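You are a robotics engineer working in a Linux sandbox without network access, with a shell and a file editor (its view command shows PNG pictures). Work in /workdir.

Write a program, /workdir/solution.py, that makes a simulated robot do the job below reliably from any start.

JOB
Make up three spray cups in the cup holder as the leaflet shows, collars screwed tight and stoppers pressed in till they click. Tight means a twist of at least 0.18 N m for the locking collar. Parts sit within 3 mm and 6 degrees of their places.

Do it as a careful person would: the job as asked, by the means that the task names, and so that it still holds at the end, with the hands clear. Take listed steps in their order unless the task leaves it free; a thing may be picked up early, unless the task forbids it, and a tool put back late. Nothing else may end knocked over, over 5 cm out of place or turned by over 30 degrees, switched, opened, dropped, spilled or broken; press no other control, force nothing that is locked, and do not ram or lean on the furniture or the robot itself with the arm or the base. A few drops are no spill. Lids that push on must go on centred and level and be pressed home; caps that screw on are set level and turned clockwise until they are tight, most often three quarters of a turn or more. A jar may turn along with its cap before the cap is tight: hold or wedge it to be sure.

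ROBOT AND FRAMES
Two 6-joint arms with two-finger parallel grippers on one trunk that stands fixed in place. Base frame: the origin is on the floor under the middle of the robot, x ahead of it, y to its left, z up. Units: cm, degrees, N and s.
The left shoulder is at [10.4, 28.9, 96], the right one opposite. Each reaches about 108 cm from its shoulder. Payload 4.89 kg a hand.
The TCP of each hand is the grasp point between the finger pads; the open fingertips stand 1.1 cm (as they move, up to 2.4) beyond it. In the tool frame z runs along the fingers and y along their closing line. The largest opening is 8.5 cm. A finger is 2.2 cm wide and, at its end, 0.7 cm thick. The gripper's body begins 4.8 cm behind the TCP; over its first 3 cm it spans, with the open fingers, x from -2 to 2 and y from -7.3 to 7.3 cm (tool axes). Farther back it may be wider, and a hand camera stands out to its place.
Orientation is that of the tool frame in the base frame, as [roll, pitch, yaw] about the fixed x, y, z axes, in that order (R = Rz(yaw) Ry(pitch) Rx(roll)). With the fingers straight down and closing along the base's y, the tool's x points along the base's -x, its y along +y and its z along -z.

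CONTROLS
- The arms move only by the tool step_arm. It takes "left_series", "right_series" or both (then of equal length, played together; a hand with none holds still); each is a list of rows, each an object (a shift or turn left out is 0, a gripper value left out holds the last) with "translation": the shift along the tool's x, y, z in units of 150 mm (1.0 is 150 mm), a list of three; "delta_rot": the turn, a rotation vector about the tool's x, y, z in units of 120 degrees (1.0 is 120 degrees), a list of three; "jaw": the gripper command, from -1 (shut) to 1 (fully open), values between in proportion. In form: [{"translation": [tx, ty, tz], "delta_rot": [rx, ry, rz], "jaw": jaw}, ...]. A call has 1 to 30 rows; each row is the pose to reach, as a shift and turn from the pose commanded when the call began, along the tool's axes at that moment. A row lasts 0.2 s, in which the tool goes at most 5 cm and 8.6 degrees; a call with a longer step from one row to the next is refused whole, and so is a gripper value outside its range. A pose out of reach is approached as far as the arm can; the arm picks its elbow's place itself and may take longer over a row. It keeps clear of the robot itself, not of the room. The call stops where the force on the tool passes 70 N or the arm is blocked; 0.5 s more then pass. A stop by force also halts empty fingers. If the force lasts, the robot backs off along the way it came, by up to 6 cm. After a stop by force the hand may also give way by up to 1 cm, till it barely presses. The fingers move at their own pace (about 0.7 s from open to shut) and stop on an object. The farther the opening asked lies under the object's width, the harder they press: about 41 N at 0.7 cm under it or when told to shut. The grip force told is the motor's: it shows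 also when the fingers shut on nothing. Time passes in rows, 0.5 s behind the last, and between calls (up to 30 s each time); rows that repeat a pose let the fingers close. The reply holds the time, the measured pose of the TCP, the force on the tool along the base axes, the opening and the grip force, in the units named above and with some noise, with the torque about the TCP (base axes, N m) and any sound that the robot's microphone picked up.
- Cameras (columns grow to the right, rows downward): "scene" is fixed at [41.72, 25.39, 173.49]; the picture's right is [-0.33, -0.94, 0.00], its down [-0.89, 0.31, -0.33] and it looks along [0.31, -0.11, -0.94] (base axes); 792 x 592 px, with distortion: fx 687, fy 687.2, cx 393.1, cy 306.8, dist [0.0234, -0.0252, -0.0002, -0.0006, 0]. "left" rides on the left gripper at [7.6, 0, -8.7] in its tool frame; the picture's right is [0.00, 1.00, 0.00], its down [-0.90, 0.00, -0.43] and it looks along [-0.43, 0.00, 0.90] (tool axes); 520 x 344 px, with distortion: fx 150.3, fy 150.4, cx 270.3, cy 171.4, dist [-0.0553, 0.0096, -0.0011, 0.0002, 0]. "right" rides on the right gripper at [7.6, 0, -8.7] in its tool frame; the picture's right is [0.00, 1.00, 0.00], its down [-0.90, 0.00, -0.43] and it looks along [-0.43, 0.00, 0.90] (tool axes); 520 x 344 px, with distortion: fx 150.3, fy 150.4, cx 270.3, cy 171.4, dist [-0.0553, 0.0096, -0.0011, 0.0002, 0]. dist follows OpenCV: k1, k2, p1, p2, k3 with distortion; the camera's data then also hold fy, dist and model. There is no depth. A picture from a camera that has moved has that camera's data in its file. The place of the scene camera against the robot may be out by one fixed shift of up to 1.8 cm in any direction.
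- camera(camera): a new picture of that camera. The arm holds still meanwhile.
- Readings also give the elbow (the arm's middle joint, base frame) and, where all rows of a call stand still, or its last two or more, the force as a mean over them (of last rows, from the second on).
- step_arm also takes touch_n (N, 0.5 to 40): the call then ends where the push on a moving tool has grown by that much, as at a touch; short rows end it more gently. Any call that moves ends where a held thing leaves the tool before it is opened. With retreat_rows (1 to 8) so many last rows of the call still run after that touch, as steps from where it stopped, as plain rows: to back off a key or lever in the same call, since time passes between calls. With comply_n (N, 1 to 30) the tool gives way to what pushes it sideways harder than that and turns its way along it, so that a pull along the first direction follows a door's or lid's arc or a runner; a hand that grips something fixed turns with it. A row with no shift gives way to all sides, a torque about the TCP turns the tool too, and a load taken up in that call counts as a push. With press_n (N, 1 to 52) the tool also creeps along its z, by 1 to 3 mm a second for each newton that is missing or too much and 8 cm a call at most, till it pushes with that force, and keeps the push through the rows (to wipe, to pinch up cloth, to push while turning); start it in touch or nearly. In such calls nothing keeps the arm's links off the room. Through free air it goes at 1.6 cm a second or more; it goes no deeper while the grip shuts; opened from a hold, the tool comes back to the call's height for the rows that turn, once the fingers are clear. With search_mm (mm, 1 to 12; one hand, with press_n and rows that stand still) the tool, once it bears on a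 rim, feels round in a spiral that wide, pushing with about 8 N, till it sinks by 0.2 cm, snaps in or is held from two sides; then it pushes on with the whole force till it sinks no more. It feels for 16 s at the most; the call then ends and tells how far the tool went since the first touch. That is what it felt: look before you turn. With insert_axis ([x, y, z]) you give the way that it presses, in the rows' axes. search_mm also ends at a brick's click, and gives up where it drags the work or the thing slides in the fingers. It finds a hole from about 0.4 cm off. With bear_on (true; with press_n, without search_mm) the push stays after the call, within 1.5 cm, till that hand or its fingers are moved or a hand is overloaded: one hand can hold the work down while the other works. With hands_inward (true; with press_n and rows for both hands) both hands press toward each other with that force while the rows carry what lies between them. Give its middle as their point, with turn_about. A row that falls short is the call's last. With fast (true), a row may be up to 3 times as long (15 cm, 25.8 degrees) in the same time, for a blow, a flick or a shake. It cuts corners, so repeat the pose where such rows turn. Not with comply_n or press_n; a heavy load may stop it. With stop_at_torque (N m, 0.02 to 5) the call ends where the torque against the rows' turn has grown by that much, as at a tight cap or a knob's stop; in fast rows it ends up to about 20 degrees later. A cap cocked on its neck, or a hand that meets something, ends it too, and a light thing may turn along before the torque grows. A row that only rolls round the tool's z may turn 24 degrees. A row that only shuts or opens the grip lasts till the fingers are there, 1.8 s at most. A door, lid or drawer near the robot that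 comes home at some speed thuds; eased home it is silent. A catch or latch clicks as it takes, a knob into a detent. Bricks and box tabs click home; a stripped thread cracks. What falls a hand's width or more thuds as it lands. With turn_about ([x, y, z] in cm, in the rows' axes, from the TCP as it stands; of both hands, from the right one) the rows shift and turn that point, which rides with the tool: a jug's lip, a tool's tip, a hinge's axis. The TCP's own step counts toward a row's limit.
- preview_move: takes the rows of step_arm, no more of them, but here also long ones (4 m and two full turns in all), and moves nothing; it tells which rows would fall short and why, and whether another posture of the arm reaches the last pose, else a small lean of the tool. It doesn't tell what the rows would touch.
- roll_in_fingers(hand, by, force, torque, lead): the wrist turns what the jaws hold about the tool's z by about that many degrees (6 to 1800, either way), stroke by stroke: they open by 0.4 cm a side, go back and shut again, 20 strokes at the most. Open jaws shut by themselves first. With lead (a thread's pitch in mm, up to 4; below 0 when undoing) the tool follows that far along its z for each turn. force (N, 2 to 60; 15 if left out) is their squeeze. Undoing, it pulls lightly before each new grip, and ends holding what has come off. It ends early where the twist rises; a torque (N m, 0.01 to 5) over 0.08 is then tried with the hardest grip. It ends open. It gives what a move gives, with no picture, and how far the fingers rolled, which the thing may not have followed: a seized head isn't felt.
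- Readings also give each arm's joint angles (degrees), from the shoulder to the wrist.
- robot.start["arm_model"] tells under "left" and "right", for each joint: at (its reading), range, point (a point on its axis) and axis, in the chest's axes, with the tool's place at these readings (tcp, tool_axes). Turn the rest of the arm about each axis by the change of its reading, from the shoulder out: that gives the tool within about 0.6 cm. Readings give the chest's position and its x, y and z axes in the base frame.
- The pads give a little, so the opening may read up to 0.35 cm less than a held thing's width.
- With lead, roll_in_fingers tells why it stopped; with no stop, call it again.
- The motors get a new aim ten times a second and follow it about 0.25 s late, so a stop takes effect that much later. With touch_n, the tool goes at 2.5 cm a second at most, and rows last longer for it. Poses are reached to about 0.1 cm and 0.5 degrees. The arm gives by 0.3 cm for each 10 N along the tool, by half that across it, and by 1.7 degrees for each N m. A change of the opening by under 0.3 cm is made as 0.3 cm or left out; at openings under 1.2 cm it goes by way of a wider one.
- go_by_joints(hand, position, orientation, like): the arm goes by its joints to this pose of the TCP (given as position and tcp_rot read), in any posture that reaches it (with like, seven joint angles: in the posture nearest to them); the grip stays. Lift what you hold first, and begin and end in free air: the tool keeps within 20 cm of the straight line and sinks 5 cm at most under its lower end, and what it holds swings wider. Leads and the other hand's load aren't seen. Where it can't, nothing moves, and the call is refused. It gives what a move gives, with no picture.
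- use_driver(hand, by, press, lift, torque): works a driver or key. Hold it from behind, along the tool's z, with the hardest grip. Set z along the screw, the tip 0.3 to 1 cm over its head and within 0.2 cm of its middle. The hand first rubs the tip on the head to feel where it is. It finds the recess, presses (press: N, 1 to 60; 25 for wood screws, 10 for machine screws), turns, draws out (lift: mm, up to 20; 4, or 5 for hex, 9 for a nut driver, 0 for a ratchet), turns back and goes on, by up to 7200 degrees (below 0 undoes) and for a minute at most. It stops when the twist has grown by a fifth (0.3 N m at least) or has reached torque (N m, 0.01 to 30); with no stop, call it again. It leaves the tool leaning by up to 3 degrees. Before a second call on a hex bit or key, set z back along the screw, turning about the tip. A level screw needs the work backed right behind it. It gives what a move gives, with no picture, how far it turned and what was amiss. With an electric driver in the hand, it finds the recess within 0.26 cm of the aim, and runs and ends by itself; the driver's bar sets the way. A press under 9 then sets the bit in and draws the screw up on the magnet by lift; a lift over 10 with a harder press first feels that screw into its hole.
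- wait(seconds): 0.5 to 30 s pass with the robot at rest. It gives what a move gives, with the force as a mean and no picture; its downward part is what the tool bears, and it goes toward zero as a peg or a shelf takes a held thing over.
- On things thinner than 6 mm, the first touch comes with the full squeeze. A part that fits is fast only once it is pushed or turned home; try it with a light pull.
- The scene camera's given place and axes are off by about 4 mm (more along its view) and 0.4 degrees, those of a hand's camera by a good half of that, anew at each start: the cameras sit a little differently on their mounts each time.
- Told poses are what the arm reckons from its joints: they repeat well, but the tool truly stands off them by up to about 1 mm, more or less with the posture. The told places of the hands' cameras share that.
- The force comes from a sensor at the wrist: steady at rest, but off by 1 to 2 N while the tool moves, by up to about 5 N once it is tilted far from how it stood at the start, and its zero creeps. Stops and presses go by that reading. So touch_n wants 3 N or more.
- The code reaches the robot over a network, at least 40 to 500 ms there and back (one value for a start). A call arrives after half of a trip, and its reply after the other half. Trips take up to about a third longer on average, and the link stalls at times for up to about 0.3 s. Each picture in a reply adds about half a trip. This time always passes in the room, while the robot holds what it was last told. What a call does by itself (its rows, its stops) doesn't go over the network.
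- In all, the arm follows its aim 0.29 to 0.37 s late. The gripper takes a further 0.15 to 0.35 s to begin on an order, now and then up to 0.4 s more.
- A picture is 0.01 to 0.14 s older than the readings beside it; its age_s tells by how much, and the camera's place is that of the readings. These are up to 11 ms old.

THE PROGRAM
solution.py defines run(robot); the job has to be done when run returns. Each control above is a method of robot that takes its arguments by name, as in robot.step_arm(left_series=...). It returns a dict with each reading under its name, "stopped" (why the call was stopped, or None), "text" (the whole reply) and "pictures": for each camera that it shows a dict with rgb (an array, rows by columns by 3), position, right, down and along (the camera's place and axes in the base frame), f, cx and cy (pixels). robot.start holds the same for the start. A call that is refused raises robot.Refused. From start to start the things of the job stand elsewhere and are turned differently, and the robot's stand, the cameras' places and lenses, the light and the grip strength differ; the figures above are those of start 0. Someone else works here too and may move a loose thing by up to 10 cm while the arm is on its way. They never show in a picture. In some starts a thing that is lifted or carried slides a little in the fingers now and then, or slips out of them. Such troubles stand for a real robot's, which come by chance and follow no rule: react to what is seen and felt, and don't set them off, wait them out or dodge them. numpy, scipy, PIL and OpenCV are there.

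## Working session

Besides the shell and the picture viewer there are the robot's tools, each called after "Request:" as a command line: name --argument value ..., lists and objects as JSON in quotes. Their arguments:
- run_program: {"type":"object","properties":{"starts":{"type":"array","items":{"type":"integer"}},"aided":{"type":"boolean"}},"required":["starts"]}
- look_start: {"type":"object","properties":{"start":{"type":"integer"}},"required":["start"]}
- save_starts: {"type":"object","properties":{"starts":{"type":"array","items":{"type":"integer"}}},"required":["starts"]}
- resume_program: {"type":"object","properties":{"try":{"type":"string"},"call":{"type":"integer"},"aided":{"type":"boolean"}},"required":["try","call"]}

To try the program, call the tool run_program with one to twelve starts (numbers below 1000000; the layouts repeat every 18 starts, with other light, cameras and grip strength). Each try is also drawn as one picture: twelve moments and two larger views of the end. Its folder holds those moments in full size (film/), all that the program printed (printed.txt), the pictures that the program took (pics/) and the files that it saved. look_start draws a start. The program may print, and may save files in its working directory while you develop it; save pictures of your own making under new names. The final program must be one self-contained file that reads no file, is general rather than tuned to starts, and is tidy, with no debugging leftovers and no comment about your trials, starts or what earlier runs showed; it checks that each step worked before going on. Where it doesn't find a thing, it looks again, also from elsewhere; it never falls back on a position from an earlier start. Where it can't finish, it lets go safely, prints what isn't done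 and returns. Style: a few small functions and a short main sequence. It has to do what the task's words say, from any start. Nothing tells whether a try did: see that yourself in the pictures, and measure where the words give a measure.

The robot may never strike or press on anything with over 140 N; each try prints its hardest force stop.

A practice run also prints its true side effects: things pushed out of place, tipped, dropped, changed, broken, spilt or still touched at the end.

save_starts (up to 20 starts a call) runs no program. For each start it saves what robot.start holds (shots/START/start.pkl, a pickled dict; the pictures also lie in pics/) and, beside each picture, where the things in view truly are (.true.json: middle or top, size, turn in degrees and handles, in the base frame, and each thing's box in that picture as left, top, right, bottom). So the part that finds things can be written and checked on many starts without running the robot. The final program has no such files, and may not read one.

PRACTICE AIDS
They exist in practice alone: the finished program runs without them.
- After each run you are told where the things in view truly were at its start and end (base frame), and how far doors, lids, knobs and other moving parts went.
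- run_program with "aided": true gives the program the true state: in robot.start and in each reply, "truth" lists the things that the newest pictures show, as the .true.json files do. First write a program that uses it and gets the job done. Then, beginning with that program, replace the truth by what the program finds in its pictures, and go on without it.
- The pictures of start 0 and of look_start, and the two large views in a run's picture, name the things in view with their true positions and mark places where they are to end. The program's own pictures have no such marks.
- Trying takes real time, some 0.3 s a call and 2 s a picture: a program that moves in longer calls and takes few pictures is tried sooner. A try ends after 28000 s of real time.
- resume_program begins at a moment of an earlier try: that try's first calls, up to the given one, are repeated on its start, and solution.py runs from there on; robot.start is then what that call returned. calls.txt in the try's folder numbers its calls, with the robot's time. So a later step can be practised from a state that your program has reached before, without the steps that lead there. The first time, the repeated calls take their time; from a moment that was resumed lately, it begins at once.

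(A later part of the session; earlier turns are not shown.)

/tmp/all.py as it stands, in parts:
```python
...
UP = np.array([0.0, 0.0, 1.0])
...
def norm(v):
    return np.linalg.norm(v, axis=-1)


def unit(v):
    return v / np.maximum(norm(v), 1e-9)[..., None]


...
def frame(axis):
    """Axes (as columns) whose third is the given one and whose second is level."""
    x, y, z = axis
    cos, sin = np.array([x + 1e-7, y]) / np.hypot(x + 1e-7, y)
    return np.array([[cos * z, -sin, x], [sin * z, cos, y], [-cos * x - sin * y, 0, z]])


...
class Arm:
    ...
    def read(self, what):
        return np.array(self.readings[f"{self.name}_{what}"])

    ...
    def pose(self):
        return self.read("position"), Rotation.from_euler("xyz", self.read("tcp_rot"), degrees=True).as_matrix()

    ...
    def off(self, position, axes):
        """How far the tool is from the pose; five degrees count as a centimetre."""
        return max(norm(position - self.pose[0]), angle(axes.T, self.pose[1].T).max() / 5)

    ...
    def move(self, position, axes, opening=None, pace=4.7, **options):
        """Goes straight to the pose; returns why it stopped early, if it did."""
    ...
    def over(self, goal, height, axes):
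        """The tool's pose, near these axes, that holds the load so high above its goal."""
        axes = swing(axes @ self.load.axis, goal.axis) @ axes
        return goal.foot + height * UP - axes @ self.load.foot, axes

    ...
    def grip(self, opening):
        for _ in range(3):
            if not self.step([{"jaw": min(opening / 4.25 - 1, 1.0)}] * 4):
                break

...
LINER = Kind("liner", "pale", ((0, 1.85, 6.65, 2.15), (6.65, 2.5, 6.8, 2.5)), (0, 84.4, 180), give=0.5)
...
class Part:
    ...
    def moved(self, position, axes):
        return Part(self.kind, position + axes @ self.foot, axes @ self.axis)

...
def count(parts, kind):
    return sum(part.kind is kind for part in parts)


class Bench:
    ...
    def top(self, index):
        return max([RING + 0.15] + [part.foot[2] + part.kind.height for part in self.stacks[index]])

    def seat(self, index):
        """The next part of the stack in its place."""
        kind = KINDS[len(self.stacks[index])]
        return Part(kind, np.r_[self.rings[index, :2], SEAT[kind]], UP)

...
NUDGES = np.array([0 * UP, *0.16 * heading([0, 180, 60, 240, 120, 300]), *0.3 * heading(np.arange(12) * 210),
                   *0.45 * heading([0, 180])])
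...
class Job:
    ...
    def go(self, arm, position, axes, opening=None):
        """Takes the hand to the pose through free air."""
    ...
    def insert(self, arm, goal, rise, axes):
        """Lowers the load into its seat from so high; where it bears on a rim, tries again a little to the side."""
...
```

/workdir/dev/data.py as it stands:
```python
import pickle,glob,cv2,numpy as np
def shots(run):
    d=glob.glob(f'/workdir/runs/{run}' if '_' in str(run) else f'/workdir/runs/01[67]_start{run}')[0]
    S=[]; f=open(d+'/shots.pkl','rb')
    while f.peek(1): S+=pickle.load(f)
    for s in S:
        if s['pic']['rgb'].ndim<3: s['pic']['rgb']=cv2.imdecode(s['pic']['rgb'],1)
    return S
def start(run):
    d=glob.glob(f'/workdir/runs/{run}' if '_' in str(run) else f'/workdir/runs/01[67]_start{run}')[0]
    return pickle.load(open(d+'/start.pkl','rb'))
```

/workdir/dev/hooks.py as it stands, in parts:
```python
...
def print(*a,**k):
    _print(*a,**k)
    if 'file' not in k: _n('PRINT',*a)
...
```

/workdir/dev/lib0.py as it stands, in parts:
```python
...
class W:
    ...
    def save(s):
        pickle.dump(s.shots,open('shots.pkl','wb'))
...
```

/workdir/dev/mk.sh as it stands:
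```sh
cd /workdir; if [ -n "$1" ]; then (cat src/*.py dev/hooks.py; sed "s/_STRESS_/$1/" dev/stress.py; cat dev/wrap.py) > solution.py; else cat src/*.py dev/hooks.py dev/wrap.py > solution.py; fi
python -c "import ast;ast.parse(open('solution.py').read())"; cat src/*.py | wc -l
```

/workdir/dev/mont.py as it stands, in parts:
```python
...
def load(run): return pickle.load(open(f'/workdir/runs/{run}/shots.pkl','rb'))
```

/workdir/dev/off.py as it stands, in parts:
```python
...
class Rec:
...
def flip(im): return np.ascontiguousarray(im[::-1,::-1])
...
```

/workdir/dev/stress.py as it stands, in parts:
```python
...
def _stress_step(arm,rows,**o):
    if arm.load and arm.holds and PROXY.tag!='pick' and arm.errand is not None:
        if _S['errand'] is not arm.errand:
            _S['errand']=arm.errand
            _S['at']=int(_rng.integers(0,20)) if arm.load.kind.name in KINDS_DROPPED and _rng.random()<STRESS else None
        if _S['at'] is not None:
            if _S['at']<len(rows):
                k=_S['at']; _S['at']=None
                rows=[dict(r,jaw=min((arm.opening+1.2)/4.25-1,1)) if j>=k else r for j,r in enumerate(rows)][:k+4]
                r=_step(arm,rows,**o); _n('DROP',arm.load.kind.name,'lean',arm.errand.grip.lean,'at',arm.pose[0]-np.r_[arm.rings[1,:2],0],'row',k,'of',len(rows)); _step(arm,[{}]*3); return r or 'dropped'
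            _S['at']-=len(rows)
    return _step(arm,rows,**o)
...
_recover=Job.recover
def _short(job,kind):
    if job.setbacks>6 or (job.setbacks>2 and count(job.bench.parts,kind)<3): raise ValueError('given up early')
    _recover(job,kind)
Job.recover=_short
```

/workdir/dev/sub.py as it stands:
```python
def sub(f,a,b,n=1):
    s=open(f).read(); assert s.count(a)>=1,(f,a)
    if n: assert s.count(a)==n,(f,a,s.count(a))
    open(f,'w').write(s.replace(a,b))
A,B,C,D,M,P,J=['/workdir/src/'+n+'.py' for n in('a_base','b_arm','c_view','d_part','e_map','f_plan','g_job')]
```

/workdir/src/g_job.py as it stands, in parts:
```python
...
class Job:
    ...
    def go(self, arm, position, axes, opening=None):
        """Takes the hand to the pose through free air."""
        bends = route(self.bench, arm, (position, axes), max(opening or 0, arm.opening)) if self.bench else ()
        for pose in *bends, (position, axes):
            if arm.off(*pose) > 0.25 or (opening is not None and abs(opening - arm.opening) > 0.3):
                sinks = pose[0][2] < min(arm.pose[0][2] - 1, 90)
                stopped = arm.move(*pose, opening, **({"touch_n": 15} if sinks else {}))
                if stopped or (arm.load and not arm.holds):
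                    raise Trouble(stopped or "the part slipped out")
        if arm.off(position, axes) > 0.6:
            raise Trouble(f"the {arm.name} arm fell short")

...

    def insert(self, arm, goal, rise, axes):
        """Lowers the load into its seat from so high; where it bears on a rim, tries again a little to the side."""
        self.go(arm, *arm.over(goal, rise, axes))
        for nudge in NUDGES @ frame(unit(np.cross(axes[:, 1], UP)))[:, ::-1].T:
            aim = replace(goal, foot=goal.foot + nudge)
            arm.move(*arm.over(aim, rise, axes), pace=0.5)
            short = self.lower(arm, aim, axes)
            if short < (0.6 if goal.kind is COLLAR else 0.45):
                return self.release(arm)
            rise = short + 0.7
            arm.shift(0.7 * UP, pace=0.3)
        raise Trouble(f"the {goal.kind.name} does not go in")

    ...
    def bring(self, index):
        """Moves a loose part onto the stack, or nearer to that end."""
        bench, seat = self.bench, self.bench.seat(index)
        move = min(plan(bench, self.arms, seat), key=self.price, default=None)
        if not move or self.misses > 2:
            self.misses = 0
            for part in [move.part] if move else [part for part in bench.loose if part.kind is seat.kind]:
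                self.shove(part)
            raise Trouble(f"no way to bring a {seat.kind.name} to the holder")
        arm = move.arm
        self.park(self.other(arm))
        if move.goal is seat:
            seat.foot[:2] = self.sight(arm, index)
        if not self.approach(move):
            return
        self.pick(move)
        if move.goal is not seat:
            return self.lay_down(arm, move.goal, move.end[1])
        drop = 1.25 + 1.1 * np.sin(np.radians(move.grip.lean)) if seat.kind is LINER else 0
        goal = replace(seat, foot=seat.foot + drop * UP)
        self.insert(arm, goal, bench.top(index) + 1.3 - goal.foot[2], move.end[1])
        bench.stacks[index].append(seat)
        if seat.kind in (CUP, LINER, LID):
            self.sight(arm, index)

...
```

```bash
cd /workdir; grep -c DROP runs/046_*/log.txt | tr '\n' ' '; echo; grep -E '^#' runs/046_start2102/log.txt | cut -c1-170 | tail -22; echo; grep -E '^#' runs/046_start2107/log.txt | cut -c1-170 | tail -42
```

```text
runs/046_start2100/log.txt:4 runs/046_start2101/log.txt:5 runs/046_start2102/log.txt:3 runs/046_start2103/log.txt:2 runs/046_start2104/log.txt:2 runs/046_start2105/log.txt:2 runs/046_start2106/log.txt:1 runs/046_start2107/log.txt:3 runs/046_start2108/log.txt:1 runs/046_start2109/log.txt:5 
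# t149 c75 sight left 1 0 [ 0.01 -0.07] 0.94 [77.89 -0.98 77.25]
# t149 c75 PLAN cup [67.36 37.14 78.85] 0 left lean 0 h 6 tw 0 cost 0.4 | tilt 0 roll 4 -> [77.9  -1.05 78.6 ] tilt 0 roll 38 
# t154 c78 approach True 0.62 err [-0.03  0.04  0.06] tilt 0/0
# t162 c82 picked 0.0 19.0
# t165 c84 DROP cup lean 0 at [-8.16 18.03 91.66] row 1 of 5
# t166 c85 PRINT cup 2: the part slipped out
# t225 c114 FOUND cup:2 liner:3 lid:3 collar:3 stopper:3 sock 2 minmatch 0.58
# t259 c118 sight left 1 0 [ 0.02 -0.08] 0.92 [77.89 -0.98 77.25]
# t259 c118 PLAN cup [69.02 10.52 76.24] 87 left lean 30 h 6.2 tw 0 cost 4.5 | tilt 58 roll 34 -> [77.91 -1.06 78.6 ] tilt 30 roll 9 
# t274 c126 approach True 0.70 err [-0.    0.01 -0.04] tilt 87/87
# t282 c130 picked 0.0 18.2
# t286 c132 DROP cup lean 30 at [-7.67  4.86 92.98] row 1 of 5
# t287 c133 PRINT cup 2: the part slipped out
# t347 c162 FOUND cup:2 liner:3 lid:3 collar:3 stopper:3 sock 2 minmatch 0.47
# t387 c166 sight right 1 0 [ 0.04 -0.06] 0.89 [77.82 -1.05 77.25]
# t387 c166 PLAN cup [70.37 10.81 77.62] 0 right lean 15 h 6.1 tw 180 cost 2.1 | tilt 15 roll 84 -> [77.86 -1.11 78.6 ] tilt 15 roll 85 
# t395 c170 approach True 0.47 err [-0.01 -0.04  0.  ] tilt 0/0
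# t404 c174 picked -0.05 18.0
# t409 c178 DROP cup lean 15 at [ 0.18 -0.51 91.43] row 1 of 2
# t411 c179 PRINT cup 2: the part slipped out
# t411 c179 PRINT Stopped: given up early. Not done: cup 2, cup 3, liner 1, liner 2, liner 3, lid 3, lid 2, lid 1, collar 3, collar 2, collar 1, stopper 3, stopper 2, sto
# END MB 221

# t427 c207 PRINT liner 2: the part slipped out
# t433 c210 sight left 1 2 [0.11 0.18] 0.79 err [0.16 0.08 0.  ] tilt 0/0
# t435 c212 ADOPTED [2, 1, 1] [2, 2, 1]
# t462 c231 FOUND cup:0 liner:1 lid:3 collar:3 stopper:3 sock 2 minmatch 0.6
# t494 c234 sight left 2 1 [0.03 0.03] 0.24 err [0.19 0.02 0.  ] tilt 0/0
# t494 c234 PLAN liner [81.32 33.97 76.16] 84 left lean 55 h 6.1 tw 0 cost 6.6 | tilt 35 roll 1 -> [73.09 17.82 78.9 ] tilt 55 roll 18 
# t506 c241 approach True 0.60 err [0.16 0.02 0.06] tilt 84/84
# t515 c245 picked -0.02 6.7
# t522 c250 load err [-0.17  0.04  0.31] tilt 0/5
# t526 c251 lowered short 4.08 F [-2.4  0.2  0.4] BLOCKED
# t528 c254 load err [-0.71  0.34  0.11] tilt 0/15
# t530 c255 lowered short 4.58 F [-2.4  0.4  0.2] BLOCKED
# t532 c258 load err [-0.85  0.41  0.16] tilt 0/18
# t535 c259 lowered short 4.54 F [-2.7  0.3  0.5] BLOCKED
# t537 c262 load err [-1.21  0.62 -0.03] tilt 0/25
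# t541 c263 lowered short 4.13 F [-2.9  0.7  0.6] BLOCKED
# t543 c266 load err [-1.65  0.72 -0.36] tilt 0/35
# t552 c268 lowered short -0.21 F [-2.5  0.2  1.7] 
# t559 c273 PRINT liner 3: the top of the stack is not as it should be
# t589 c295 FOUND cup:0 liner:1 lid:3 collar:3 stopper:3 sock 2 minmatch 0.5
# t589 c295 PLAN liner [80.35 10.5  76.05] 84 left lean 90 h 3.4 tw 270 cost 13.2 | tilt 11 roll -31 -> [62.   17.   76.17] tilt 6 roll -9 STAGE
# t627 c303 approach True 0.50 err [ 0.15  0.02 -0.01] tilt 84/84
# t636 c307 picked -0.09 5.3
# t644 c313 load err [0.08 0.12 0.05] tilt 84/84
# t654 c315 lowered short -0.05 F [-0.2  0.7  0.2] 
# t661 c321 sight left 2 1 [-0.09  0.07] 0.24 err [0.17 0.06 0.  ] tilt 0/0
# t661 c321 PLAN liner [62.39 16.91 76.14] 84 left lean 30 h 6 tw 0 cost 4.4 | tilt 55 roll 37 -> [72.97 17.86 78.9 ] tilt 30 roll 34 
# t680 c328 approach True 0.67 err [ 0.12 -0.11  0.06] tilt 84/84
# t688 c332 picked -0.02 8.4
# t695 c336 load err [-1.05  1.   -0.1 ] tilt 0/26
# t699 c337 lowered short 4.25 F [-1.7  1.2  1.6] BLOCKED
# t701 c340 load err [-1.52  1.31 -0.58] tilt 0/39
# t710 c342 lowered short -0.15 F [-1.3  1.   2.5] 
# t720 c347 PRINT liner 3: the top of the stack is not as it should be
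# t750 c369 FOUND cup:0 liner:1 lid:3 collar:3 stopper:3 sock 2 minmatch 0.49
# t750 c369 PLAN liner [80.5   9.54 76.05] 84 left lean 90 h 3.4 tw 270 cost 13.3 | tilt 11 roll -38 -> [62.   17.   76.17] tilt 6 roll 36 STAGE
# t788 c377 approach True 0.49 err [ 0.17 -0.01  0.01] tilt 84/84
# t797 c381 picked -0.13 5.5
# t800 c383 DROP liner lean 90 at [-7.36  1.36 88.53] row 2 of 4
# t802 c384 PRINT liner 3: the part slipped out
# t802 c384 PRINT Stopped: given up early. Not done: liner 3, lid 3, lid 2, lid 1, collar 3, collar 2, collar 1, stopper 3, stopper 2, stopper 1
# END MB 221
```

```bash
cd /workdir; cat > dev/swings.py <<'E'
import glob,re,collections,numpy as np,pickle
R=[]
for f in sorted(glob.glob('runs/0[2-9][0-9]_start*/log.txt')):
    first=False
    for l in open(f):
        if not l.startswith('#'): continue
        m=re.search(r'PLAN (\w+) .*?\] (\d+) (\w+) lean (\S+) h (\S+) tw (\d+)',l)
        if m: plan=m.groups(); stage='STAGE' in l; n=0
        m=re.search(r'c(\d+) load err \[(.*?)\] tilt (\d+)/(\d+)',l)
        if m: R.append(dict(run=f[5:-8],call=int(m[1]),plan=plan,stage=stage,n=n,err=np.array(m[2].split(),float),tilt=int(m[4])-int(m[3]),blocked=False)); n+=1
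        if 'BLOCKED' in l and R: R[-1]['blocked']=True
pickle.dump(R,open('/tmp/swings.pkl','wb'))
F=[r for r in R if r['n']==0 and not r['stage']]
for k in('cup','liner','lid','collar','stopper'):
    for lying in(0,1):
        S=[r for r in F if r['plan'][0]==k and (int(r['plan'][1])>20)==lying]
        print(k,'lying' if lying else 'upright',len(S),'blocked',sum(r['blocked'] for r in S),[(r['run'][:3]+r['run'][9:],r['tilt'],'B'*r['blocked']) for r in S if r['tilt']>3][:16])
E
python dev/swings.py | cut -c1-520
cat > /tmp/q7.py <<'E'
exec(open('/workdir/dev/off.py').read())
from PIL import Image
ims=[]
for run,calls in (('046_start2107',(250,262,336)),('041_start1015',(217,262,274))):
    r=Rec(run)
    ims.append(np.hstack([flip(sh['pic']['rgb']) for sh in r.S if sh['n'] in calls]))
Image.fromarray(np.vstack(ims)).save('/tmp/q1.png')
E
python /tmp/q7.py
```

```text
cup upright 217 blocked 3 [('021108', 21, '')]
cup lying 53 blocked 3 []
liner upright 204 blocked 0 []
liner lying 58 blocked 3 [('022120', 4, ''), ('0411009', 4, ''), ('0411015', 4, 'B'), ('0462107', 5, 'B'), ('0462107', 26, 'B')]
lid upright 204 blocked 4 []
lid lying 16 blocked 2 []
collar upright 215 blocked 90 []
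collar lying 3 blocked 1 []
stopper upright 92 blocked 1 [('02052', 4, ''), ('027270', 5, ''), ('028302', 5, ''), ('028305', 5, ''), ('028305', 4, '')]
stopper lying 106 blocked 41 [('02053', 4, ''), ('02058', 5, ''), ('02058', 6, 'B'), ('02061', 4, 'B'), ('021101', 4, 'B'), ('021101', 4, 'B'), ('021104', 4, ''), ('022100', 5, 'B'), ('022112', 4, ''), ('022115', 4, ''), ('022116', 4, ''), ('022118', 6, 'B'), ('022118', 4, 'B'), ('022120', 4, 'B'), ('022121', 9, 'B'), ('027119', 5, 'B')]
```

View /tmp/q1.png

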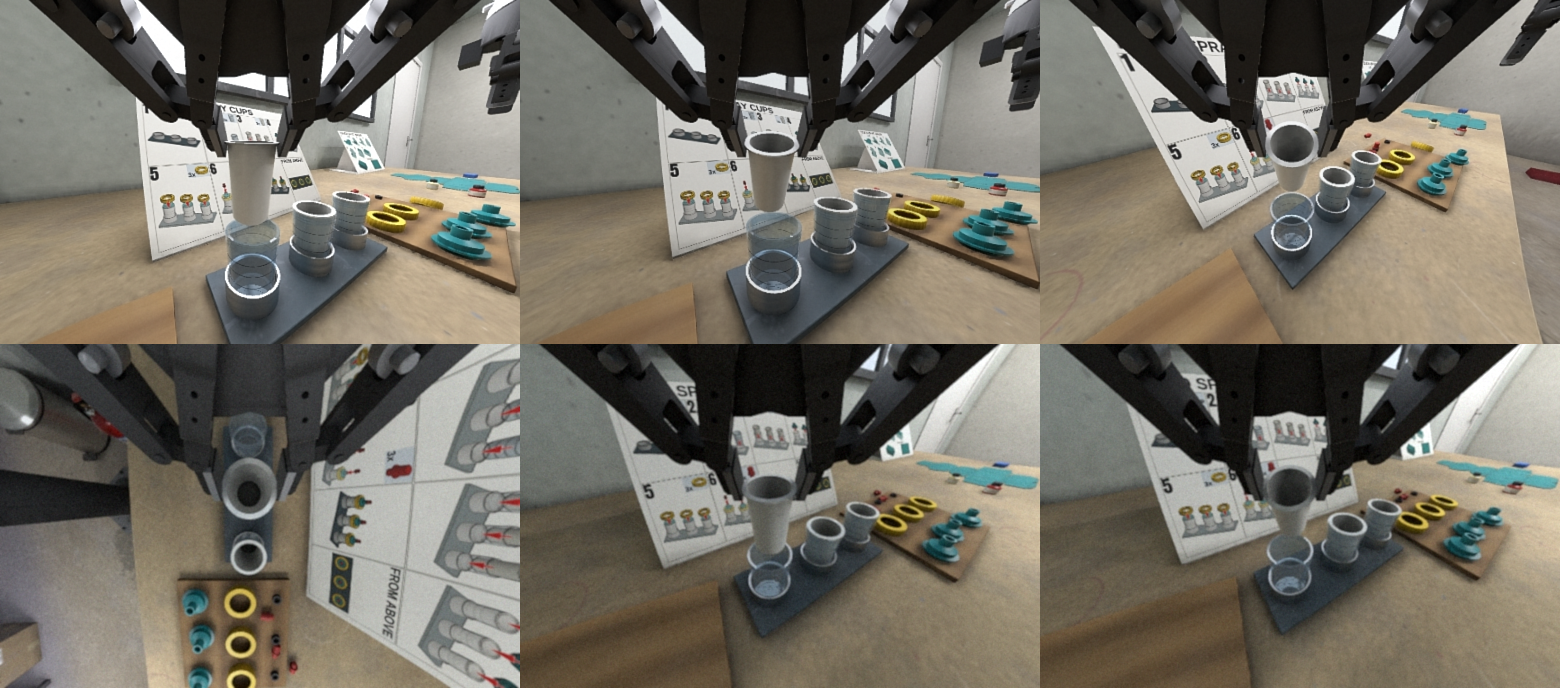

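```bash
cd /workdir; cat > /tmp/q8.py <<'E'
exec(open('/workdir/dev/off.py').read())
R=pickle.load(open('/tmp/swings.pkl','rb')); out=[]
import re
for r in R:
    if r['n'] or r['stage'] or r['plan'][0] not in('liner','cup') or float(r['plan'][3])==0: continue
    L=open(f"runs/{r['run']}/log.txt").read().split('\n')
    l=[x for x in L if x.startswith(f"{r['call']-1} t")]
    if not l: continue
    rot=np.array(re.findall(r'\[(.*?)\]',l[0].split('}')[-1])[1].split(','),float); ax=Rotation.from_euler('xyz',rot,degrees=True).as_matrix()
    d=unit(ax[:,2]*[1,1,0]); e=-r['err']
    out.append((r['plan'][0],int(r['plan'][1])>20,float(r['plan'][3]),round(e@d,2),round(e@np.cross(UP,d),2),r['tilt'],r['blocked']))
for k in('liner','cup'):
  for ly in(False,True):
    for lean in(15,30,45,55):
        S=[o for o in out if o[:3]==(k,ly,lean)]
        if S: A=np.array([o[3:] for o in S],float); print(k,ly,lean,len(S),'along',np.percentile(A[:,0],[0,10,50,90,100]),'across',np.percentile(A[:,1],[0,100]),'tilt',np.bincount(A[:,2].astype(int).clip(0,6)),[o[3:6] for o in S if o[6]])
E
python /tmp/q8.py | sed 's/np.float64//g' | cut -c1-250
```

```text
liner False 15 23 along [-0.12 -0.04  0.02  0.13  0.15] across [-0.14  0.11] tilt [17  6] []
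liner True 30 40 along [-0.1  -0.03  0.03  0.14  1.45] across [-0.16  0.13] tilt [26 10  1  0  2  0  1] [((0.32), (-0.04), 4), ((1.45), (-0.11), 26)]
liner True 45 3 along [0.05 0.05 0.07 0.12 0.13] across [-0.06  0.  ] tilt [0 3] []
liner True 55 15 along [-0.2  -0.15 -0.02  0.1   0.17] across [-0.11  0.06] tilt [2 4 1 6 1 1] [((0.17), (0.05), 5)]
cup False 15 21 along [-0.12 -0.09  0.01  0.09  0.11] across [-0.17  0.09] tilt [16  4  1] []
cup False 30 1 along [-0.01 -0.01 -0.01 -0.01 -0.01] across [0. 0.] tilt [1] []
cup True 30 38 along [-0.13 -0.11 -0.06  0.07  0.08] across [-0.15  0.13] tilt [18 19  1] [((-0.05), (0.13), 1), ((0.01), (-0.0), 0)]
cup True 45 5 along [0.03 0.05 0.09 0.13 0.14] across [0.05 0.13] tilt [1 4] [((0.09), (0.13), 1)]
cup True 55 10 along [-0.1  -0.06  0.03  0.09  0.1 ] across [-0.05  0.13] tilt [5 5] []
```

```bash
cd /workdir; grep -h -E 'DROP|STRAY|UNSEEN|GHOST|ADOPT|PLAN|SHOVE' runs/046_*/log.txt | grep -A1 DROP | grep -v '^--' | sed -E 's/^# t[0-9]+ c[0-9]+ //; s/ cost.*-> / -> /; s/tilt.*roll -?[0-9]+//' | paste - - | cut -c1-190; python - <<'E'
exec(open('/workdir/dev/off.py').read())
K=pickle.load(open('dev/states.pkl','rb'))
for k,v in K.items(): print(k,v['rings'][1],v['front'],v['left'],[(b[0][:2].round(1),np.round(b[1][:2],1)) for b in v['boards']])
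E
```

```text
DROP cup lean 15 at [-0.42 -8.58 86.02] row 2 of 6	ADOPTED [0, 0, 0] [1, 0, 0]
DROP cup lean 0 at [-7.44 13.67 91.5 ] row 3 of 5	STRAY outer cup [-6.62  9.83 76.3 ] err [ 0.11 -0.26  0.06] tilt 87/87 0.52
DROP cup lean 30 at [-10.78   8.37  93.04] row 1 of 5	PLAN cup [69.06 12.09 76.38] 87 right lean 45 h 6.2 tw 0 -> [83.01 12.74 78.6 ]  
DROP liner lean 0 at [ 0.04 -0.03 90.96] row 1 of 5	ADOPTED [2, 1, 1] [2, 2, 1]
DROP cup lean 0 at [-7.74 16.49 91.49] row 0 of 4	PLAN cup [56.49 19.58 78.92] 0 left lean 15 h 6.1 tw 180 -> [67.88 -9.84 78.6 ]  
DROP cup lean 15 at [-10.91  20.41  91.55] row 0 of 2	PLAN cup [56.42 19.63 78.92] 0 left lean 30 h 6.2 tw 0 -> [67.89 -9.84 78.6 ]  
DROP cup lean 30 at [ 0.73  0.6  86.66] row 1 of 2	ADOPTED [1, 0, 0] [1, 1, 0]
DROP liner lean 55 at [-0.99  9.41 91.57] row 7 of 9	PLAN liner [69.61 14.37 77.11] 65 left lean 15 h 6 tw 180 -> [67.88  7.79 78.9 ]  
DROP liner lean 15 at [ 0.21  8.26 93.04] row 10 of 11	ADOPTED [2, 2, 1] [2, 2, 2]
DROP cup lean 0 at [-8.16 18.03 91.66] row 1 of 5	PLAN cup [69.02 10.52 76.24] 87 left lean 30 h 6.2 tw 0 -> [77.91 -1.06 78.6 ]  
DROP cup lean 30 at [-7.67  4.86 92.98] row 1 of 5	PLAN cup [70.37 10.81 77.62] 0 right lean 15 h 6.1 tw 180 -> [77.86 -1.11 78.6 ]  
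DROP cup lean 15 at [ 0.18 -0.51 91.43] row 1 of 2	PLAN cup [62.23 35.52 78.79] 1 left lean 0 h 6 tw 180 -> [72.85 -9.85 78.6 ]  
DROP cup lean 0 at [ 0.04  8.83 85.07] row 8 of 12	ADOPTED [1, 1, 0] [1, 1, 1]
DROP liner lean 0 at [-7.47  4.25 91.49] row 3 of 4	PLAN liner [72.21 17.77 78.61] 1 left lean 15 h 6 tw 0 -> [72.94 -1.04 78.9 ]  
DROP liner lean 0 at [-7.57 12.96 91.63] row 2 of 6	PLAN liner [79.59 21.86 78.62] 0 left lean 0 h 6 tw 0 -> [77.95  4.06 78.9 ]  
DROP liner lean 0 at [ 0.06 -0.06 90.74] row 2 of 6	ADOPTED [2, 1, 1] [2, 2, 1]
DROP cup lean 15 at [-8.09 -4.12 91.58] row 1 of 4	PLAN cup [73.26 41.9  78.75] 0 left lean 30 h 6.2 tw 0 -> [82.98 -4.82 78.6 ]  
DROP cup lean 30 at [-0.79 -8.51 86.74] row 1 of 2	ADOPTED [0, 0, 0] [1, 0, 0]
DROP cup lean 0 at [-0.04 -8.78 85.09] row 8 of 12	ADOPTED [0, 0, 0] [1, 0, 0]
DROP cup lean 0 at [ 0.03 -8.82 86.04] row 1 of 5	ADOPTED [0, 0, 0] [1, 0, 0]
DROP liner lean 0 at [ 0.07  0.07 90.41] row 4 of 8	ADOPTED [2, 1, 1] [2, 2, 1]
DROP liner lean 90 at [-7.36  1.36 88.53] row 2 of 4	PLAN cup [61.79 30.49 78.83] 0 left lean 0 h 6 tw 180 -> [67.86 -4.86 78.6 ]  
DROP cup lean 87 at [-11.33   7.97  87.02] row 4 of 7	PLAN cup [51.72 10.65 76.34] 87 left lean 30 h 6.2 tw 0 -> [67.87 12.76 78.6 ]  
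DROP cup lean 0 at [ 0.03 -8.81 91.52] row 0 of 2	ADOPTED [0, 0, 0] [1, 0, 0]
DROP cup lean 0 at [-7.55  4.09 91.54] row 1 of 4	STRAY outer cup [-6.98  2.88 76.3 ] err [ 0.12 -0.1  -0.06] tilt 88/87 0.59
DROP cup lean 30 at [ 0.63  9.25 93.03] row 14 of 15	ADOPTED [1, 1, 0] [1, 1, 1]
DROP liner lean 0 at [ 0.21 -0.03 90.88] row 2 of 6	ADOPTED [2, 1, 1] [2, 2, 1]
DROP liner lean 0 at [ 0.06  8.82 91.66] row 0 of 1	ADOPTED [2, 2, 1] [2, 2, 2]
029_start310 [72.84 -0.99 77.25] 49.83690257706189 59.01059620914686 [(array([ 69.6, -29.6]), array([12.6, 10.8])), (array([68.7, 26.6]), array([12.2,  8.5]))]
021_start106 [77.91  3.89 77.25] 52.413988223385616 63.89059527997284 [(array([72.7, 32.1]), array([11.9,  8.5])), (array([ 74.8, -24.5]), array([12.6, 10.8]))]
021_start108 [82.88  9.01 77.25] 60.384049829129026 69.00624368690626 [(array([ 79.8, -19.2]), array([10.8, 12.6])), (array([78.9, 37.1]), array([12.1,  8.3]))]
029_start314 [72.87  3.93 77.25] 50.374324208109925 63.92654305482897 [(array([ 69.8, -24.5]), array([12.4, 10.6])), (array([69.1, 31.9]), array([12.2,  8.5]))]
042_start2006 [72.96  3.97 77.25] 50.45595686561495 63.96702687124749 [(array([ 69.8, -24.5]), array([12.5, 10.7])), (array([69.1, 32. ]), array([ 8.6, 12. ]))]
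```

```bash
cd /workdir; cat > /tmp/e4.py <<'E'
exec(open('/workdir/dev/sub.py').read())
sub(J,'''                sinks = pose[0][2] < min(arm.pose[0][2] - 1, 90)
                stopped = arm.move(*pose, opening, **({"touch_n": 15} if sinks else {}))
''','''                sinks = pose[0][2] < min(arm.pose[0][2] - 1, 90)
                may_roll = arm.load and arm.load.moved(*arm.pose).tilt > 45
                stopped = arm.move(*pose, opening, 2 if may_roll else 4.7, **({"touch_n": 15} if sinks else {}))
''')
sub(J,'''    def insert(self, arm, goal, rise, axes):
        """Lowers the load into its seat from so high; where it bears on a rim, tries again a little to the side."""
        self.go(arm, *arm.over(goal, rise, axes))
        for nudge in NUDGES @ frame(''','''    def insert(self, arm, goal, top, axes):
        """Lowers the load from above the top into its seat; where it bears on a rim, tries again a little to the side.
        A liner sags in a slanting grip and swings at a touch: it is aimed to allow for that, tried once, and let go early."""
        nudges = NUDGES
        if goal.kind is LINER:
            slant = axes[:, 2] * [1, 1, 0]
            goal = replace(goal, foot=goal.foot + (1.25 + 1.1 * norm(slant)) * UP - 0.25 * slant)
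            nudges = NUDGES[[self.setbacks]]
        rise = top + 1.3 - goal.foot[2]
        self.go(arm, *arm.over(goal, rise, axes))
        for nudge in nudges @ frame(''')
sub(J,'''        drop = 1.25 + 1.1 * np.sin(np.radians(move.grip.lean)) if seat.kind is LINER else 0
        goal = replace(seat, foot=seat.foot + drop * UP)
        self.insert(arm, goal, bench.top(index) + 1.3 - goal.foot[2], move.end[1])
''','''        self.insert(arm, seat, bench.top(index), move.end[1])
''')
s=open('dev/stress.py').read()
s=s.replace('''    if job.setbacks>6 or (job.setbacks>2 and count(job.bench.parts,kind)<3): raise ValueError('given up early')
    _recover(job,kind)
''','''    _recover(job,kind)
    _S['lost']=_S.get('lost',0)+1 if count(job.bench.parts,kind)<3 else 0
    if job.setbacks>7 or _S['lost']>1: raise ValueError('given up early')
''')
s=s.replace("_rng.integers(0,20)","_rng.integers(0,16)")
open('dev/stress.py','w').write(s)
E
python /tmp/e4.py; sh dev/mk.sh '0.3,("lid","collar","stopper")'
```

```text
1293
```

Request:
run_program --starts '[2110,2111,2112,2113,2114,2115,2116,2117]' --aided true

```text
start 2110: the program ran to its end; ended at 1633 s after 663 calls; force stops 0; side effects: none; picture: runs/047_start2110/film.png
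truly, at the start (base frame, cm): outer cup middle [69.5, 37.7, 78.8], turned -150.0 degrees; cup liner middle [82.5, 35.9, 76.1], turned -80.0 degrees; strainer lid middle [62.9, -18.8, 77.0], turned 167.0 degrees; outer cup middle [64.7, 27.0, 78.8], turned -90.0 degrees; cup liner middle [76.6, 27.5, 78.6], turned -69.0 degrees; strainer lid middle [62.7, -29.5, 77.0], turned -90.0 degrees; outer cup middle [63.4, 9.5, 76.3], turned -11.0 degrees; cup liner middle [75.4, 17.4, 78.6], turned -146.0 degrees; strainer lid middle [60.4, -43.3, 76.5], turned -76.0 degrees; locking collar middle [71.3, -20.7, 76.0], turned -90.0 degrees; spout stopper middle [78.3, -20.7, 76.4], turned -90.0 degrees; locking collar middle [72.4, -30.3, 76.0], turned 104.0 degrees; spout stopper middle [78.1, -27.0, 76.1], turned 168.0 degrees; locking collar middle [74.5, -41.7, 76.0], turned -118.0 degrees; spout stopper middle [80.8, -38.6, 76.1], turned -102.0 degrees; lid board middle [69.9, -29.5, 75.0], turned -90.0 degrees
truly, at the end (base frame, cm): outer cup middle [73.0, -1.0, 78.6], turned 17.0 degrees; cup liner middle [72.9, 7.7, 78.9], turned 58.0 degrees; strainer lid middle [73.0, -1.0, 83.4], turned 58.0 degrees; outer cup middle [73.0, -9.8, 78.6], turned 121.0 degrees; cup liner middle [73.0, -9.8, 78.9], turned 118.0 degrees; strainer lid middle [72.9, 7.7, 83.4], turned -157.0 degrees; outer cup middle [73.0, 7.7, 78.6], turned -135.0 degrees; cup liner middle [73.0, -1.0, 78.9], turned 57.0 degrees; strainer lid middle [73.0, -9.7, 83.4], turned -91.0 degrees; locking collar middle [73.0, -9.8, 82.2], turned 168.0 degrees; spout stopper middle [72.9, 7.7, 85.6], turned -67.0 degrees; locking collar middle [73.0, 7.7, 82.2], turned 16.0 degrees; spout stopper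 middle [73.0, -9.7, 85.6], turned -69.0 degrees; locking collar middle [73.0, -1.0, 82.2], turned 168.0 degrees; spout stopper middle [73.0, -1.0, 85.6], turned -62.0 degrees; cup board middle [68.9, 27.0, 74.6], turned -90.0 degrees
lid 3: the part slipped out
collar 2: the part slipped out
collar 1: the part slipped out

start 2111: the program ran to its end; ended at 2242 s after 925 calls; force stops 0; side effects: none; picture: runs/047_start2111/film.png
truly, at the start (base frame, cm): outer cup middle [54.7, 35.1, 78.8], turned -90.0 degrees; cup liner middle [65.4, 34.8, 78.6], turned -36.0 degrees; strainer lid middle [52.7, -20.7, 77.0], turned -90.0 degrees; outer cup middle [54.7, 27.0, 78.8], turned -90.0 degrees; cup liner middle [73.7, 25.9, 76.1], turned -101.0 degrees; strainer lid middle [54.0, -29.9, 77.0], turned -74.0 degrees; outer cup middle [54.6, 16.6, 78.8], turned -179.0 degrees; cup liner middle [61.5, 16.2, 78.6], turned 170.0 degrees; strainer lid middle [51.5, -41.8, 77.0], turned -87.0 degrees; locking collar middle [62.2, -18.5, 76.0], turned 171.0 degrees; spout stopper middle [66.8, -25.0, 76.1], turned -46.0 degrees; locking collar middle [61.3, -29.5, 76.0], turned -90.0 degrees; spout stopper middle [68.3, -29.5, 76.4], turned -90.0 degrees; locking collar middle [60.8, -41.3, 76.0], turned 35.0 degrees; spout stopper middle [73.5, -41.2, 74.9], turned 111.0 degrees; cup board middle [58.9, 27.0, 74.6], turned -90.0 degrees
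truly, at the end (base frame, cm): outer cup middle [62.8, -0.9, 78.6], turned 37.0 degrees; cup liner middle [62.9, -9.8, 78.9], turned 149.0 degrees; strainer lid middle [62.8, 7.8, 83.4], turned 171.0 degrees; outer cup middle [62.8, 7.8, 78.6], turned 86.0 degrees; cup liner middle [62.8, 7.8, 78.9], turned 42.0 degrees; strainer lid middle [62.9, -0.9, 83.4], turned -175.0 degrees; outer cup middle [62.9, -9.8, 78.6], turned 38.0 degrees; cup liner middle [62.8, -0.9, 78.9], turned 51.0 degrees; strainer lid middle [62.9, -9.8, 83.4], turned 179.0 degrees; locking collar middle [62.8, -0.9, 82.2], turned 156.0 degrees; spout stopper middle [62.9, -0.9, 85.6], turned 172.0 degrees; locking collar middle [62.8, 7.8, 82.2], turned -166.0 degrees; spout stopper middle [62.8, 7.8, 85.6], turned -3.0 degrees; locking collar middle [62.9, -9.8, 82.2], turned 34.0 degrees; spout stopper middle [62.9, -9.8, 85.6], turned -1.0 degrees; cup board middle [58.9, 27.0, 74.6], turned -90.0 degrees
cup 3: the part slipped out
liner 3: stopped in row 6 (left hand): the held thing left the tool; the commanded pose is now the measured one
lid 1: the part slipped out
collar 2: the part slipped out
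collar 1: the part slipped out
collar 1: the part slipped out
stopper 1: the part slipped out

start 2112: the program ran to its end; ended at 1712 s after 780 calls; force stops 0; side effects: none; picture: runs/047_start2112/film.png
truly, at the start (base frame, cm): outer cup middle [70.6, 48.5, 76.3], turned 0.0 degrees; cup liner middle [78.1, 40.1, 78.6], turned -90.0 degrees; strainer lid middle [67.8, -17.1, 77.0], turned -87.0 degrees; outer cup middle [73.6, 31.1, 78.8], turned 2.0 degrees; cup liner middle [81.5, 31.9, 78.6], turned -96.0 degrees; strainer lid middle [68.2, -25.9, 77.0], turned -87.0 degrees; outer cup middle [66.1, 29.4, 78.8], turned 91.0 degrees; cup liner middle [85.9, 24.4, 76.1], turned -90.0 degrees; strainer lid middle [63.5, -35.8, 76.5], turned 14.0 degrees; locking collar middle [76.4, -16.7, 76.0], turned -87.0 degrees; spout stopper middle [81.9, -13.8, 76.1], turned 127.0 degrees; locking collar middle [76.8, -25.5, 76.0], turned -87.0 degrees; spout stopper middle [82.3, -21.3, 76.1], turned -79.0 degrees; locking collar middle [77.2, -34.3, 76.0], turned -87.0 degrees; spout stopper middle [88.1, -38.2, 74.9], turned -67.0 degrees; cup board middle [73.9, 32.0, 74.6], turned -90.0 degrees
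truly, at the end (base frame, cm): outer cup middle [78.0, 12.8, 78.6], turned 41.0 degrees; cup liner middle [78.0, 4.0, 78.9], turned 100.0 degrees; strainer lid middle [78.0, 4.0, 83.4], turned 151.0 degrees; outer cup middle [78.0, 4.0, 78.6], turned 169.0 degrees; cup liner middle [77.9, -4.7, 78.9], turned 118.0 degrees; strainer lid middle [78.0, 12.7, 83.4], turned 178.0 degrees; outer cup middle [77.9, -4.7, 78.6], turned -53.0 degrees; cup liner middle [78.0, 12.8, 78.9], turned -25.0 degrees; strainer lid middle [77.9, -4.7, 83.4], turned -95.0 degrees; locking collar middle [77.9, -4.7, 82.2], turned 128.0 degrees; spout stopper middle [77.9, -4.7, 85.6], turned -54.0 degrees; locking collar middle [78.0, 4.0, 82.2], turned 162.0 degrees; spout stopper middle [78.0, 12.7, 85.6], turned -170.0 degrees; locking collar middle [78.0, 12.8, 82.2], turned 148.0 degrees; spout stopper middle [78.0, 4.0, 85.6], turned 164.0 degrees; lid board middle [75.4, -25.6, 75.0], turned -87.0 degrees
lid 3: the part slipped out
lid 2: the part slipped out
collar 1: the part slipped out
collar 1: the part slipped out
stopper 2: the part slipped out

start 2113: the program ran to its end; ended at 1735 s after 743 calls; force stops 0; side effects: none; picture: runs/047_start2113/film.png
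truly, at the start (base frame, cm): outer cup middle [69.6, 35.7, 78.8], turned 75.0 degrees; cup liner middle [78.7, 43.4, 76.1], turned -17.0 degrees; strainer lid middle [62.7, -20.7, 77.0], turned -90.0 degrees; outer cup middle [64.8, 27.3, 78.8], turned -131.0 degrees; cup liner middle [75.4, 26.4, 78.6], turned -99.0 degrees; strainer lid middle [63.6, -28.3, 77.0], turned 166.0 degrees; outer cup middle [63.3, 13.6, 77.6], turned 137.0 degrees; cup liner middle [74.2, 18.4, 78.6], turned -99.0 degrees; strainer lid middle [62.7, -38.3, 77.0], turned -90.0 degrees; locking collar middle [71.3, -20.7, 76.0], turned -90.0 degrees; spout stopper middle [76.5, -23.9, 76.1], turned 128.0 degrees; locking collar middle [71.3, -29.5, 76.0], turned -90.0 degrees; spout stopper middle [78.3, -31.8, 76.1], turned 19.0 degrees; locking collar middle [71.3, -38.3, 76.0], turned -90.0 degrees; spout stopper middle [82.4, -37.2, 74.9], turned -14.0 degrees; lid board middle [69.9, -29.5, 75.0], turned -90.0 degrees
truly, at the end (base frame, cm): outer cup middle [73.0, 7.8, 78.6], turned -112.0 degrees; cup liner middle [73.0, 7.8, 78.9], turned 48.0 degrees; strainer lid middle [72.9, -1.0, 83.4], turned 164.0 degrees; outer cup middle [72.9, -1.0, 78.6], turned 34.0 degrees; cup liner middle [72.9, -9.8, 78.9], turned 66.0 degrees; strainer lid middle [72.9, -9.8, 83.4], turned 73.0 degrees; outer cup middle [72.9, -9.7, 78.6], turned 3.0 degrees; cup liner middle [72.9, -1.0, 78.9], turned 104.0 degrees; strainer lid middle [73.0, 7.8, 83.4], turned -175.0 degrees; locking collar middle [72.9, -1.0, 82.2], turned -104.0 degrees; spout stopper middle [73.0, 7.8, 85.6], turned 70.0 degrees; locking collar middle [73.0, 7.8, 82.2], turned 156.0 degrees; spout stopper middle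 [72.9, -1.0, 85.6], turned 170.0 degrees; locking collar middle [72.9, -9.7, 82.2], turned -160.0 degrees; spout stopper middle [72.9, -9.8, 85.6], turned 162.0 degrees; lid board middle [69.9, -29.5, 75.0], turned -90.0 degrees
lid 3: the lid is not in the fingers as it should be
lid 2: the part slipped out
collar 3: the part slipped out
stopper 1: the part slipped out

start 2114: the program ran to its end; ended at 1752 s after 817 calls; force stops 0; side effects: none; picture: runs/047_start2114/film.png
truly, at the start (base frame, cm): outer cup middle [64.7, 40.1, 78.8], turned -90.0 degrees; cup liner middle [81.1, 41.3, 76.1], turned -97.0 degrees; strainer lid middle [62.7, -15.7, 77.0], turned -90.0 degrees; outer cup middle [64.7, 32.0, 78.8], turned -90.0 degrees; cup liner middle [82.2, 31.4, 76.1], turned 116.0 degrees; strainer lid middle [62.9, -25.5, 77.0], turned 96.0 degrees; outer cup middle [63.7, 16.6, 77.6], turned 162.0 degrees; cup liner middle [73.1, 23.9, 78.6], turned -90.0 degrees; strainer lid middle [60.2, -38.4, 76.4], turned -77.0 degrees; locking collar middle [71.3, -15.7, 76.0], turned -90.0 degrees; spout stopper middle [77.6, -20.1, 76.1], turned -51.0 degrees; locking collar middle [71.3, -24.5, 76.0], turned -90.0 degrees; spout stopper middle [78.3, -24.5, 76.4], turned -90.0 degrees; locking collar middle [72.2, -36.5, 76.0], turned -176.0 degrees; spout stopper middle [78.3, -33.3, 76.4], turned -90.0 degrees; cup board middle [68.9, 32.0, 74.6], turned -90.0 degrees
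truly, at the end (base frame, cm): outer cup middle [72.9, 4.0, 78.6], turned 30.0 degrees; cup liner middle [72.9, 4.0, 78.9], turned 173.0 degrees; strainer lid middle [73.0, 12.9, 83.4], turned 154.0 degrees; outer cup middle [73.0, 12.9, 78.6], turned 135.0 degrees; cup liner middle [73.0, 12.8, 78.9], turned -96.0 degrees; strainer lid middle [72.9, 4.0, 83.4], turned 9.0 degrees; outer cup middle [73.0, -4.7, 78.6], turned 23.0 degrees; cup liner middle [73.0, -4.7, 78.9], turned 117.0 degrees; strainer lid middle [73.1, -4.8, 83.4], turned -85.0 degrees; locking collar middle [73.0, -4.7, 82.2], turned -113.0 degrees; spout stopper middle [73.1, -4.8, 85.6], turned -30.0 degrees; locking collar middle [72.9, 4.0, 82.2], turned 172.0 degrees; spout stopper middle [72.9, 4.0, 85.6], turned -51.0 degrees; locking collar middle [73.0, 12.9, 82.2], turned 111.0 degrees; spout stopper middle [73.0, 12.9, 85.6], turned -58.0 degrees; cup board middle [68.9, 32.0, 74.6], turned -90.0 degrees
stopper 2: the part slipped out
stopper 1: the part slipped out
stopper 1: the part slipped out
stopper 1: the part slipped out

start 2115: the program ran to its end; ended at 1152 s after 538 calls; force stops 0; side effects: none; picture: runs/047_start2115/film.png
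truly, at the start (base frame, cm): outer cup middle [59.7, 40.1, 78.8], turned -90.0 degrees; cup liner middle [71.2, 39.5, 78.6], turned 62.0 degrees; strainer lid middle [57.7, -15.7, 77.0], turned -90.0 degrees; outer cup middle [59.7, 32.0, 78.8], turned -90.0 degrees; cup liner middle [72.1, 31.2, 78.6], turned -88.0 degrees; strainer lid middle [57.6, -23.7, 77.0], turned 39.0 degrees; outer cup middle [55.7, 22.6, 78.8], turned -39.0 degrees; cup liner middle [68.1, 23.9, 78.6], turned -90.0 degrees; strainer lid middle [54.6, -35.3, 77.0], turned -146.0 degrees; locking collar middle [67.2, -15.6, 76.0], turned -3.0 degrees; spout stopper middle [73.3, -15.7, 76.4], turned -90.0 degrees; locking collar middle [66.3, -24.5, 76.0], turned -90.0 degrees; spout stopper middle [73.3, -24.5, 76.4], turned -90.0 degrees; locking collar middle [66.3, -33.3, 76.0], turned -90.0 degrees; spout stopper middle [73.3, -33.3, 76.4], turned -90.0 degrees; cup board middle [63.9, 32.0, 74.6], turned -90.0 degrees
truly, at the end (base frame, cm): outer cup middle [68.0, 4.1, 78.6], turned 21.0 degrees; cup liner middle [68.0, 12.8, 78.9], turned -119.0 degrees; strainer lid middle [67.9, -4.7, 83.4], turned 153.0 degrees; outer cup middle [68.0, 12.8, 78.6], turned 124.0 degrees; cup liner middle [68.0, 4.1, 78.9], turned 143.0 degrees; strainer lid middle [68.0, 4.1, 83.4], turned -46.0 degrees; outer cup middle [67.9, -4.7, 78.6], turned 150.0 degrees; cup liner middle [67.9, -4.7, 78.9], turned 71.0 degrees; strainer lid middle [67.9, 12.8, 83.4], turned 131.0 degrees; locking collar middle [68.0, 12.8, 82.2], turned -113.0 degrees; spout stopper middle [67.9, 12.8, 85.6], turned -64.0 degrees; locking collar middle [68.0, 4.1, 82.2], turned 163.0 degrees; spout stopper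 middle [67.9, -4.7, 85.6], turned -63.0 degrees; locking collar middle [67.9, -4.7, 82.2], turned -146.0 degrees; spout stopper middle [68.0, 4.1, 85.6], turned -43.0 degrees; cup board middle [63.9, 32.0, 74.6], turned -90.0 degrees
lid 2: the part slipped out

start 2116: the program ran to its end; ended at 1600 s after 640 calls; force stops 0; side effects: none; picture: runs/047_start2116/film.png
truly, at the start (base frame, cm): outer cup middle [70.6, 38.6, 78.8], turned -52.0 degrees; cup liner middle [80.4, 37.8, 78.6], turned -13.0 degrees; strainer lid middle [67.7, -20.7, 77.0], turned -90.0 degrees; outer cup middle [71.2, 22.2, 78.8], turned 114.0 degrees; cup liner middle [67.4, 13.1, 77.4], turned -9.0 degrees; strainer lid middle [67.7, -29.5, 77.0], turned -90.0 degrees; outer cup middle [81.4, 18.6, 78.8], turned 179.0 degrees; cup liner middle [79.8, 26.2, 78.6], turned 57.0 degrees; strainer lid middle [66.1, -41.6, 77.0], turned 156.0 degrees; locking collar middle [76.3, -20.7, 76.0], turned -90.0 degrees; spout stopper middle [83.3, -20.7, 76.4], turned -90.0 degrees; locking collar middle [76.3, -29.5, 76.0], turned -90.0 degrees; spout stopper middle [82.1, -27.8, 76.1], turned 63.0 degrees; locking collar middle [77.9, -39.6, 76.0], turned 37.0 degrees; spout stopper middle [83.6, -43.1, 75.2], turned -179.0 degrees; lid board middle [74.9, -29.5, 75.0], turned -90.0 degrees
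truly, at the end (base frame, cm): outer cup middle [78.0, -1.0, 78.6], turned 117.0 degrees; cup liner middle [78.0, -1.0, 78.9], turned -173.0 degrees; strainer lid middle [78.0, -1.0, 83.4], turned 157.0 degrees; outer cup middle [78.0, -9.8, 78.6], turned -29.0 degrees; cup liner middle [77.9, -9.8, 78.9], turned -152.0 degrees; strainer lid middle [78.0, 7.8, 83.4], turned 167.0 degrees; outer cup middle [78.0, 7.9, 78.6], turned 55.0 degrees; cup liner middle [78.0, 7.8, 78.9], turned -107.0 degrees; strainer lid middle [77.9, -9.9, 83.4], turned 73.0 degrees; locking collar middle [78.0, -1.0, 82.2], turned 152.0 degrees; spout stopper middle [78.0, 7.8, 85.6], turned -65.0 degrees; locking collar middle [78.0, -9.8, 82.2], turned -169.0 degrees; spout stopper middle [77.9, -9.9, 85.6], turned -16.0 degrees; locking collar middle [78.0, 7.9, 82.2], turned -22.0 degrees; spout stopper middle [78.0, -1.0, 85.6], turned -101.0 degrees; cup board middle [74.8, 27.7, 74.6], turned -93.0 degrees
lid 1: the part slipped out
lid 1: the part slipped out
stopper 1: the part slipped out

start 2117: the program ran to its end; ended at 1693 s after 651 calls; force stops 0; side effects: none; picture: runs/047_start2117/film.png
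truly, at the start (base frame, cm): outer cup middle [60.8, 38.9, 78.8], turned -154.0 degrees; cup liner middle [68.7, 36.7, 78.6], turned 162.0 degrees; strainer lid middle [62.7, -20.7, 77.0], turned -90.0 degrees; outer cup middle [65.4, 22.9, 78.8], turned -64.0 degrees; cup liner middle [76.9, 26.1, 78.6], turned 73.0 degrees; strainer lid middle [62.7, -29.5, 77.0], turned -90.0 degrees; outer cup middle [64.0, 12.7, 77.6], turned 89.0 degrees; cup liner middle [82.1, 20.3, 76.1], turned 98.0 degrees; strainer lid middle [62.7, -38.3, 77.0], turned -90.0 degrees; locking collar middle [72.2, -19.4, 76.0], turned -4.0 degrees; spout stopper middle [78.3, -20.7, 76.4], turned -90.0 degrees; locking collar middle [71.3, -29.5, 76.0], turned -90.0 degrees; spout stopper middle [77.0, -31.5, 76.1], turned -163.0 degrees; locking collar middle [70.8, -39.4, 76.0], turned 1.0 degrees; spout stopper middle [76.6, -39.7, 76.1], turned -175.0 degrees; lid board middle [69.9, -29.5, 75.0], turned -90.0 degrees
truly, at the end (base frame, cm): outer cup middle [73.0, -1.0, 78.6], turned 18.0 degrees; cup liner middle [72.9, -1.0, 78.9], turned -8.0 degrees; strainer lid middle [73.1, -9.8, 83.4], turned 162.0 degrees; outer cup middle [73.0, 7.7, 78.6], turned 62.0 degrees; cup liner middle [73.1, -9.8, 78.9], turned -90.0 degrees; strainer lid middle [72.9, -0.9, 83.4], turned 148.0 degrees; outer cup middle [73.0, -9.7, 78.6], turned -45.0 degrees; cup liner middle [73.0, 7.8, 78.9], turned -138.0 degrees; strainer lid middle [73.0, 7.8, 83.4], turned -165.0 degrees; locking collar middle [73.0, -9.7, 82.2], turned -16.0 degrees; spout stopper middle [73.0, 7.8, 85.6], turned -63.0 degrees; locking collar middle [73.0, -1.0, 82.2], turned -156.0 degrees; spout stopper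 middle [73.1, -9.8, 85.6], turned -168.0 degrees; locking collar middle [73.0, 7.7, 82.2], turned -56.0 degrees; spout stopper middle [72.9, -0.9, 85.6], turned -169.0 degrees; cup board middle [68.9, 27.0, 74.6], turned -90.0 degrees
cup 3: a part is no longer where it was
lid 2: the part slipped out
collar 2: the part slipped out
```

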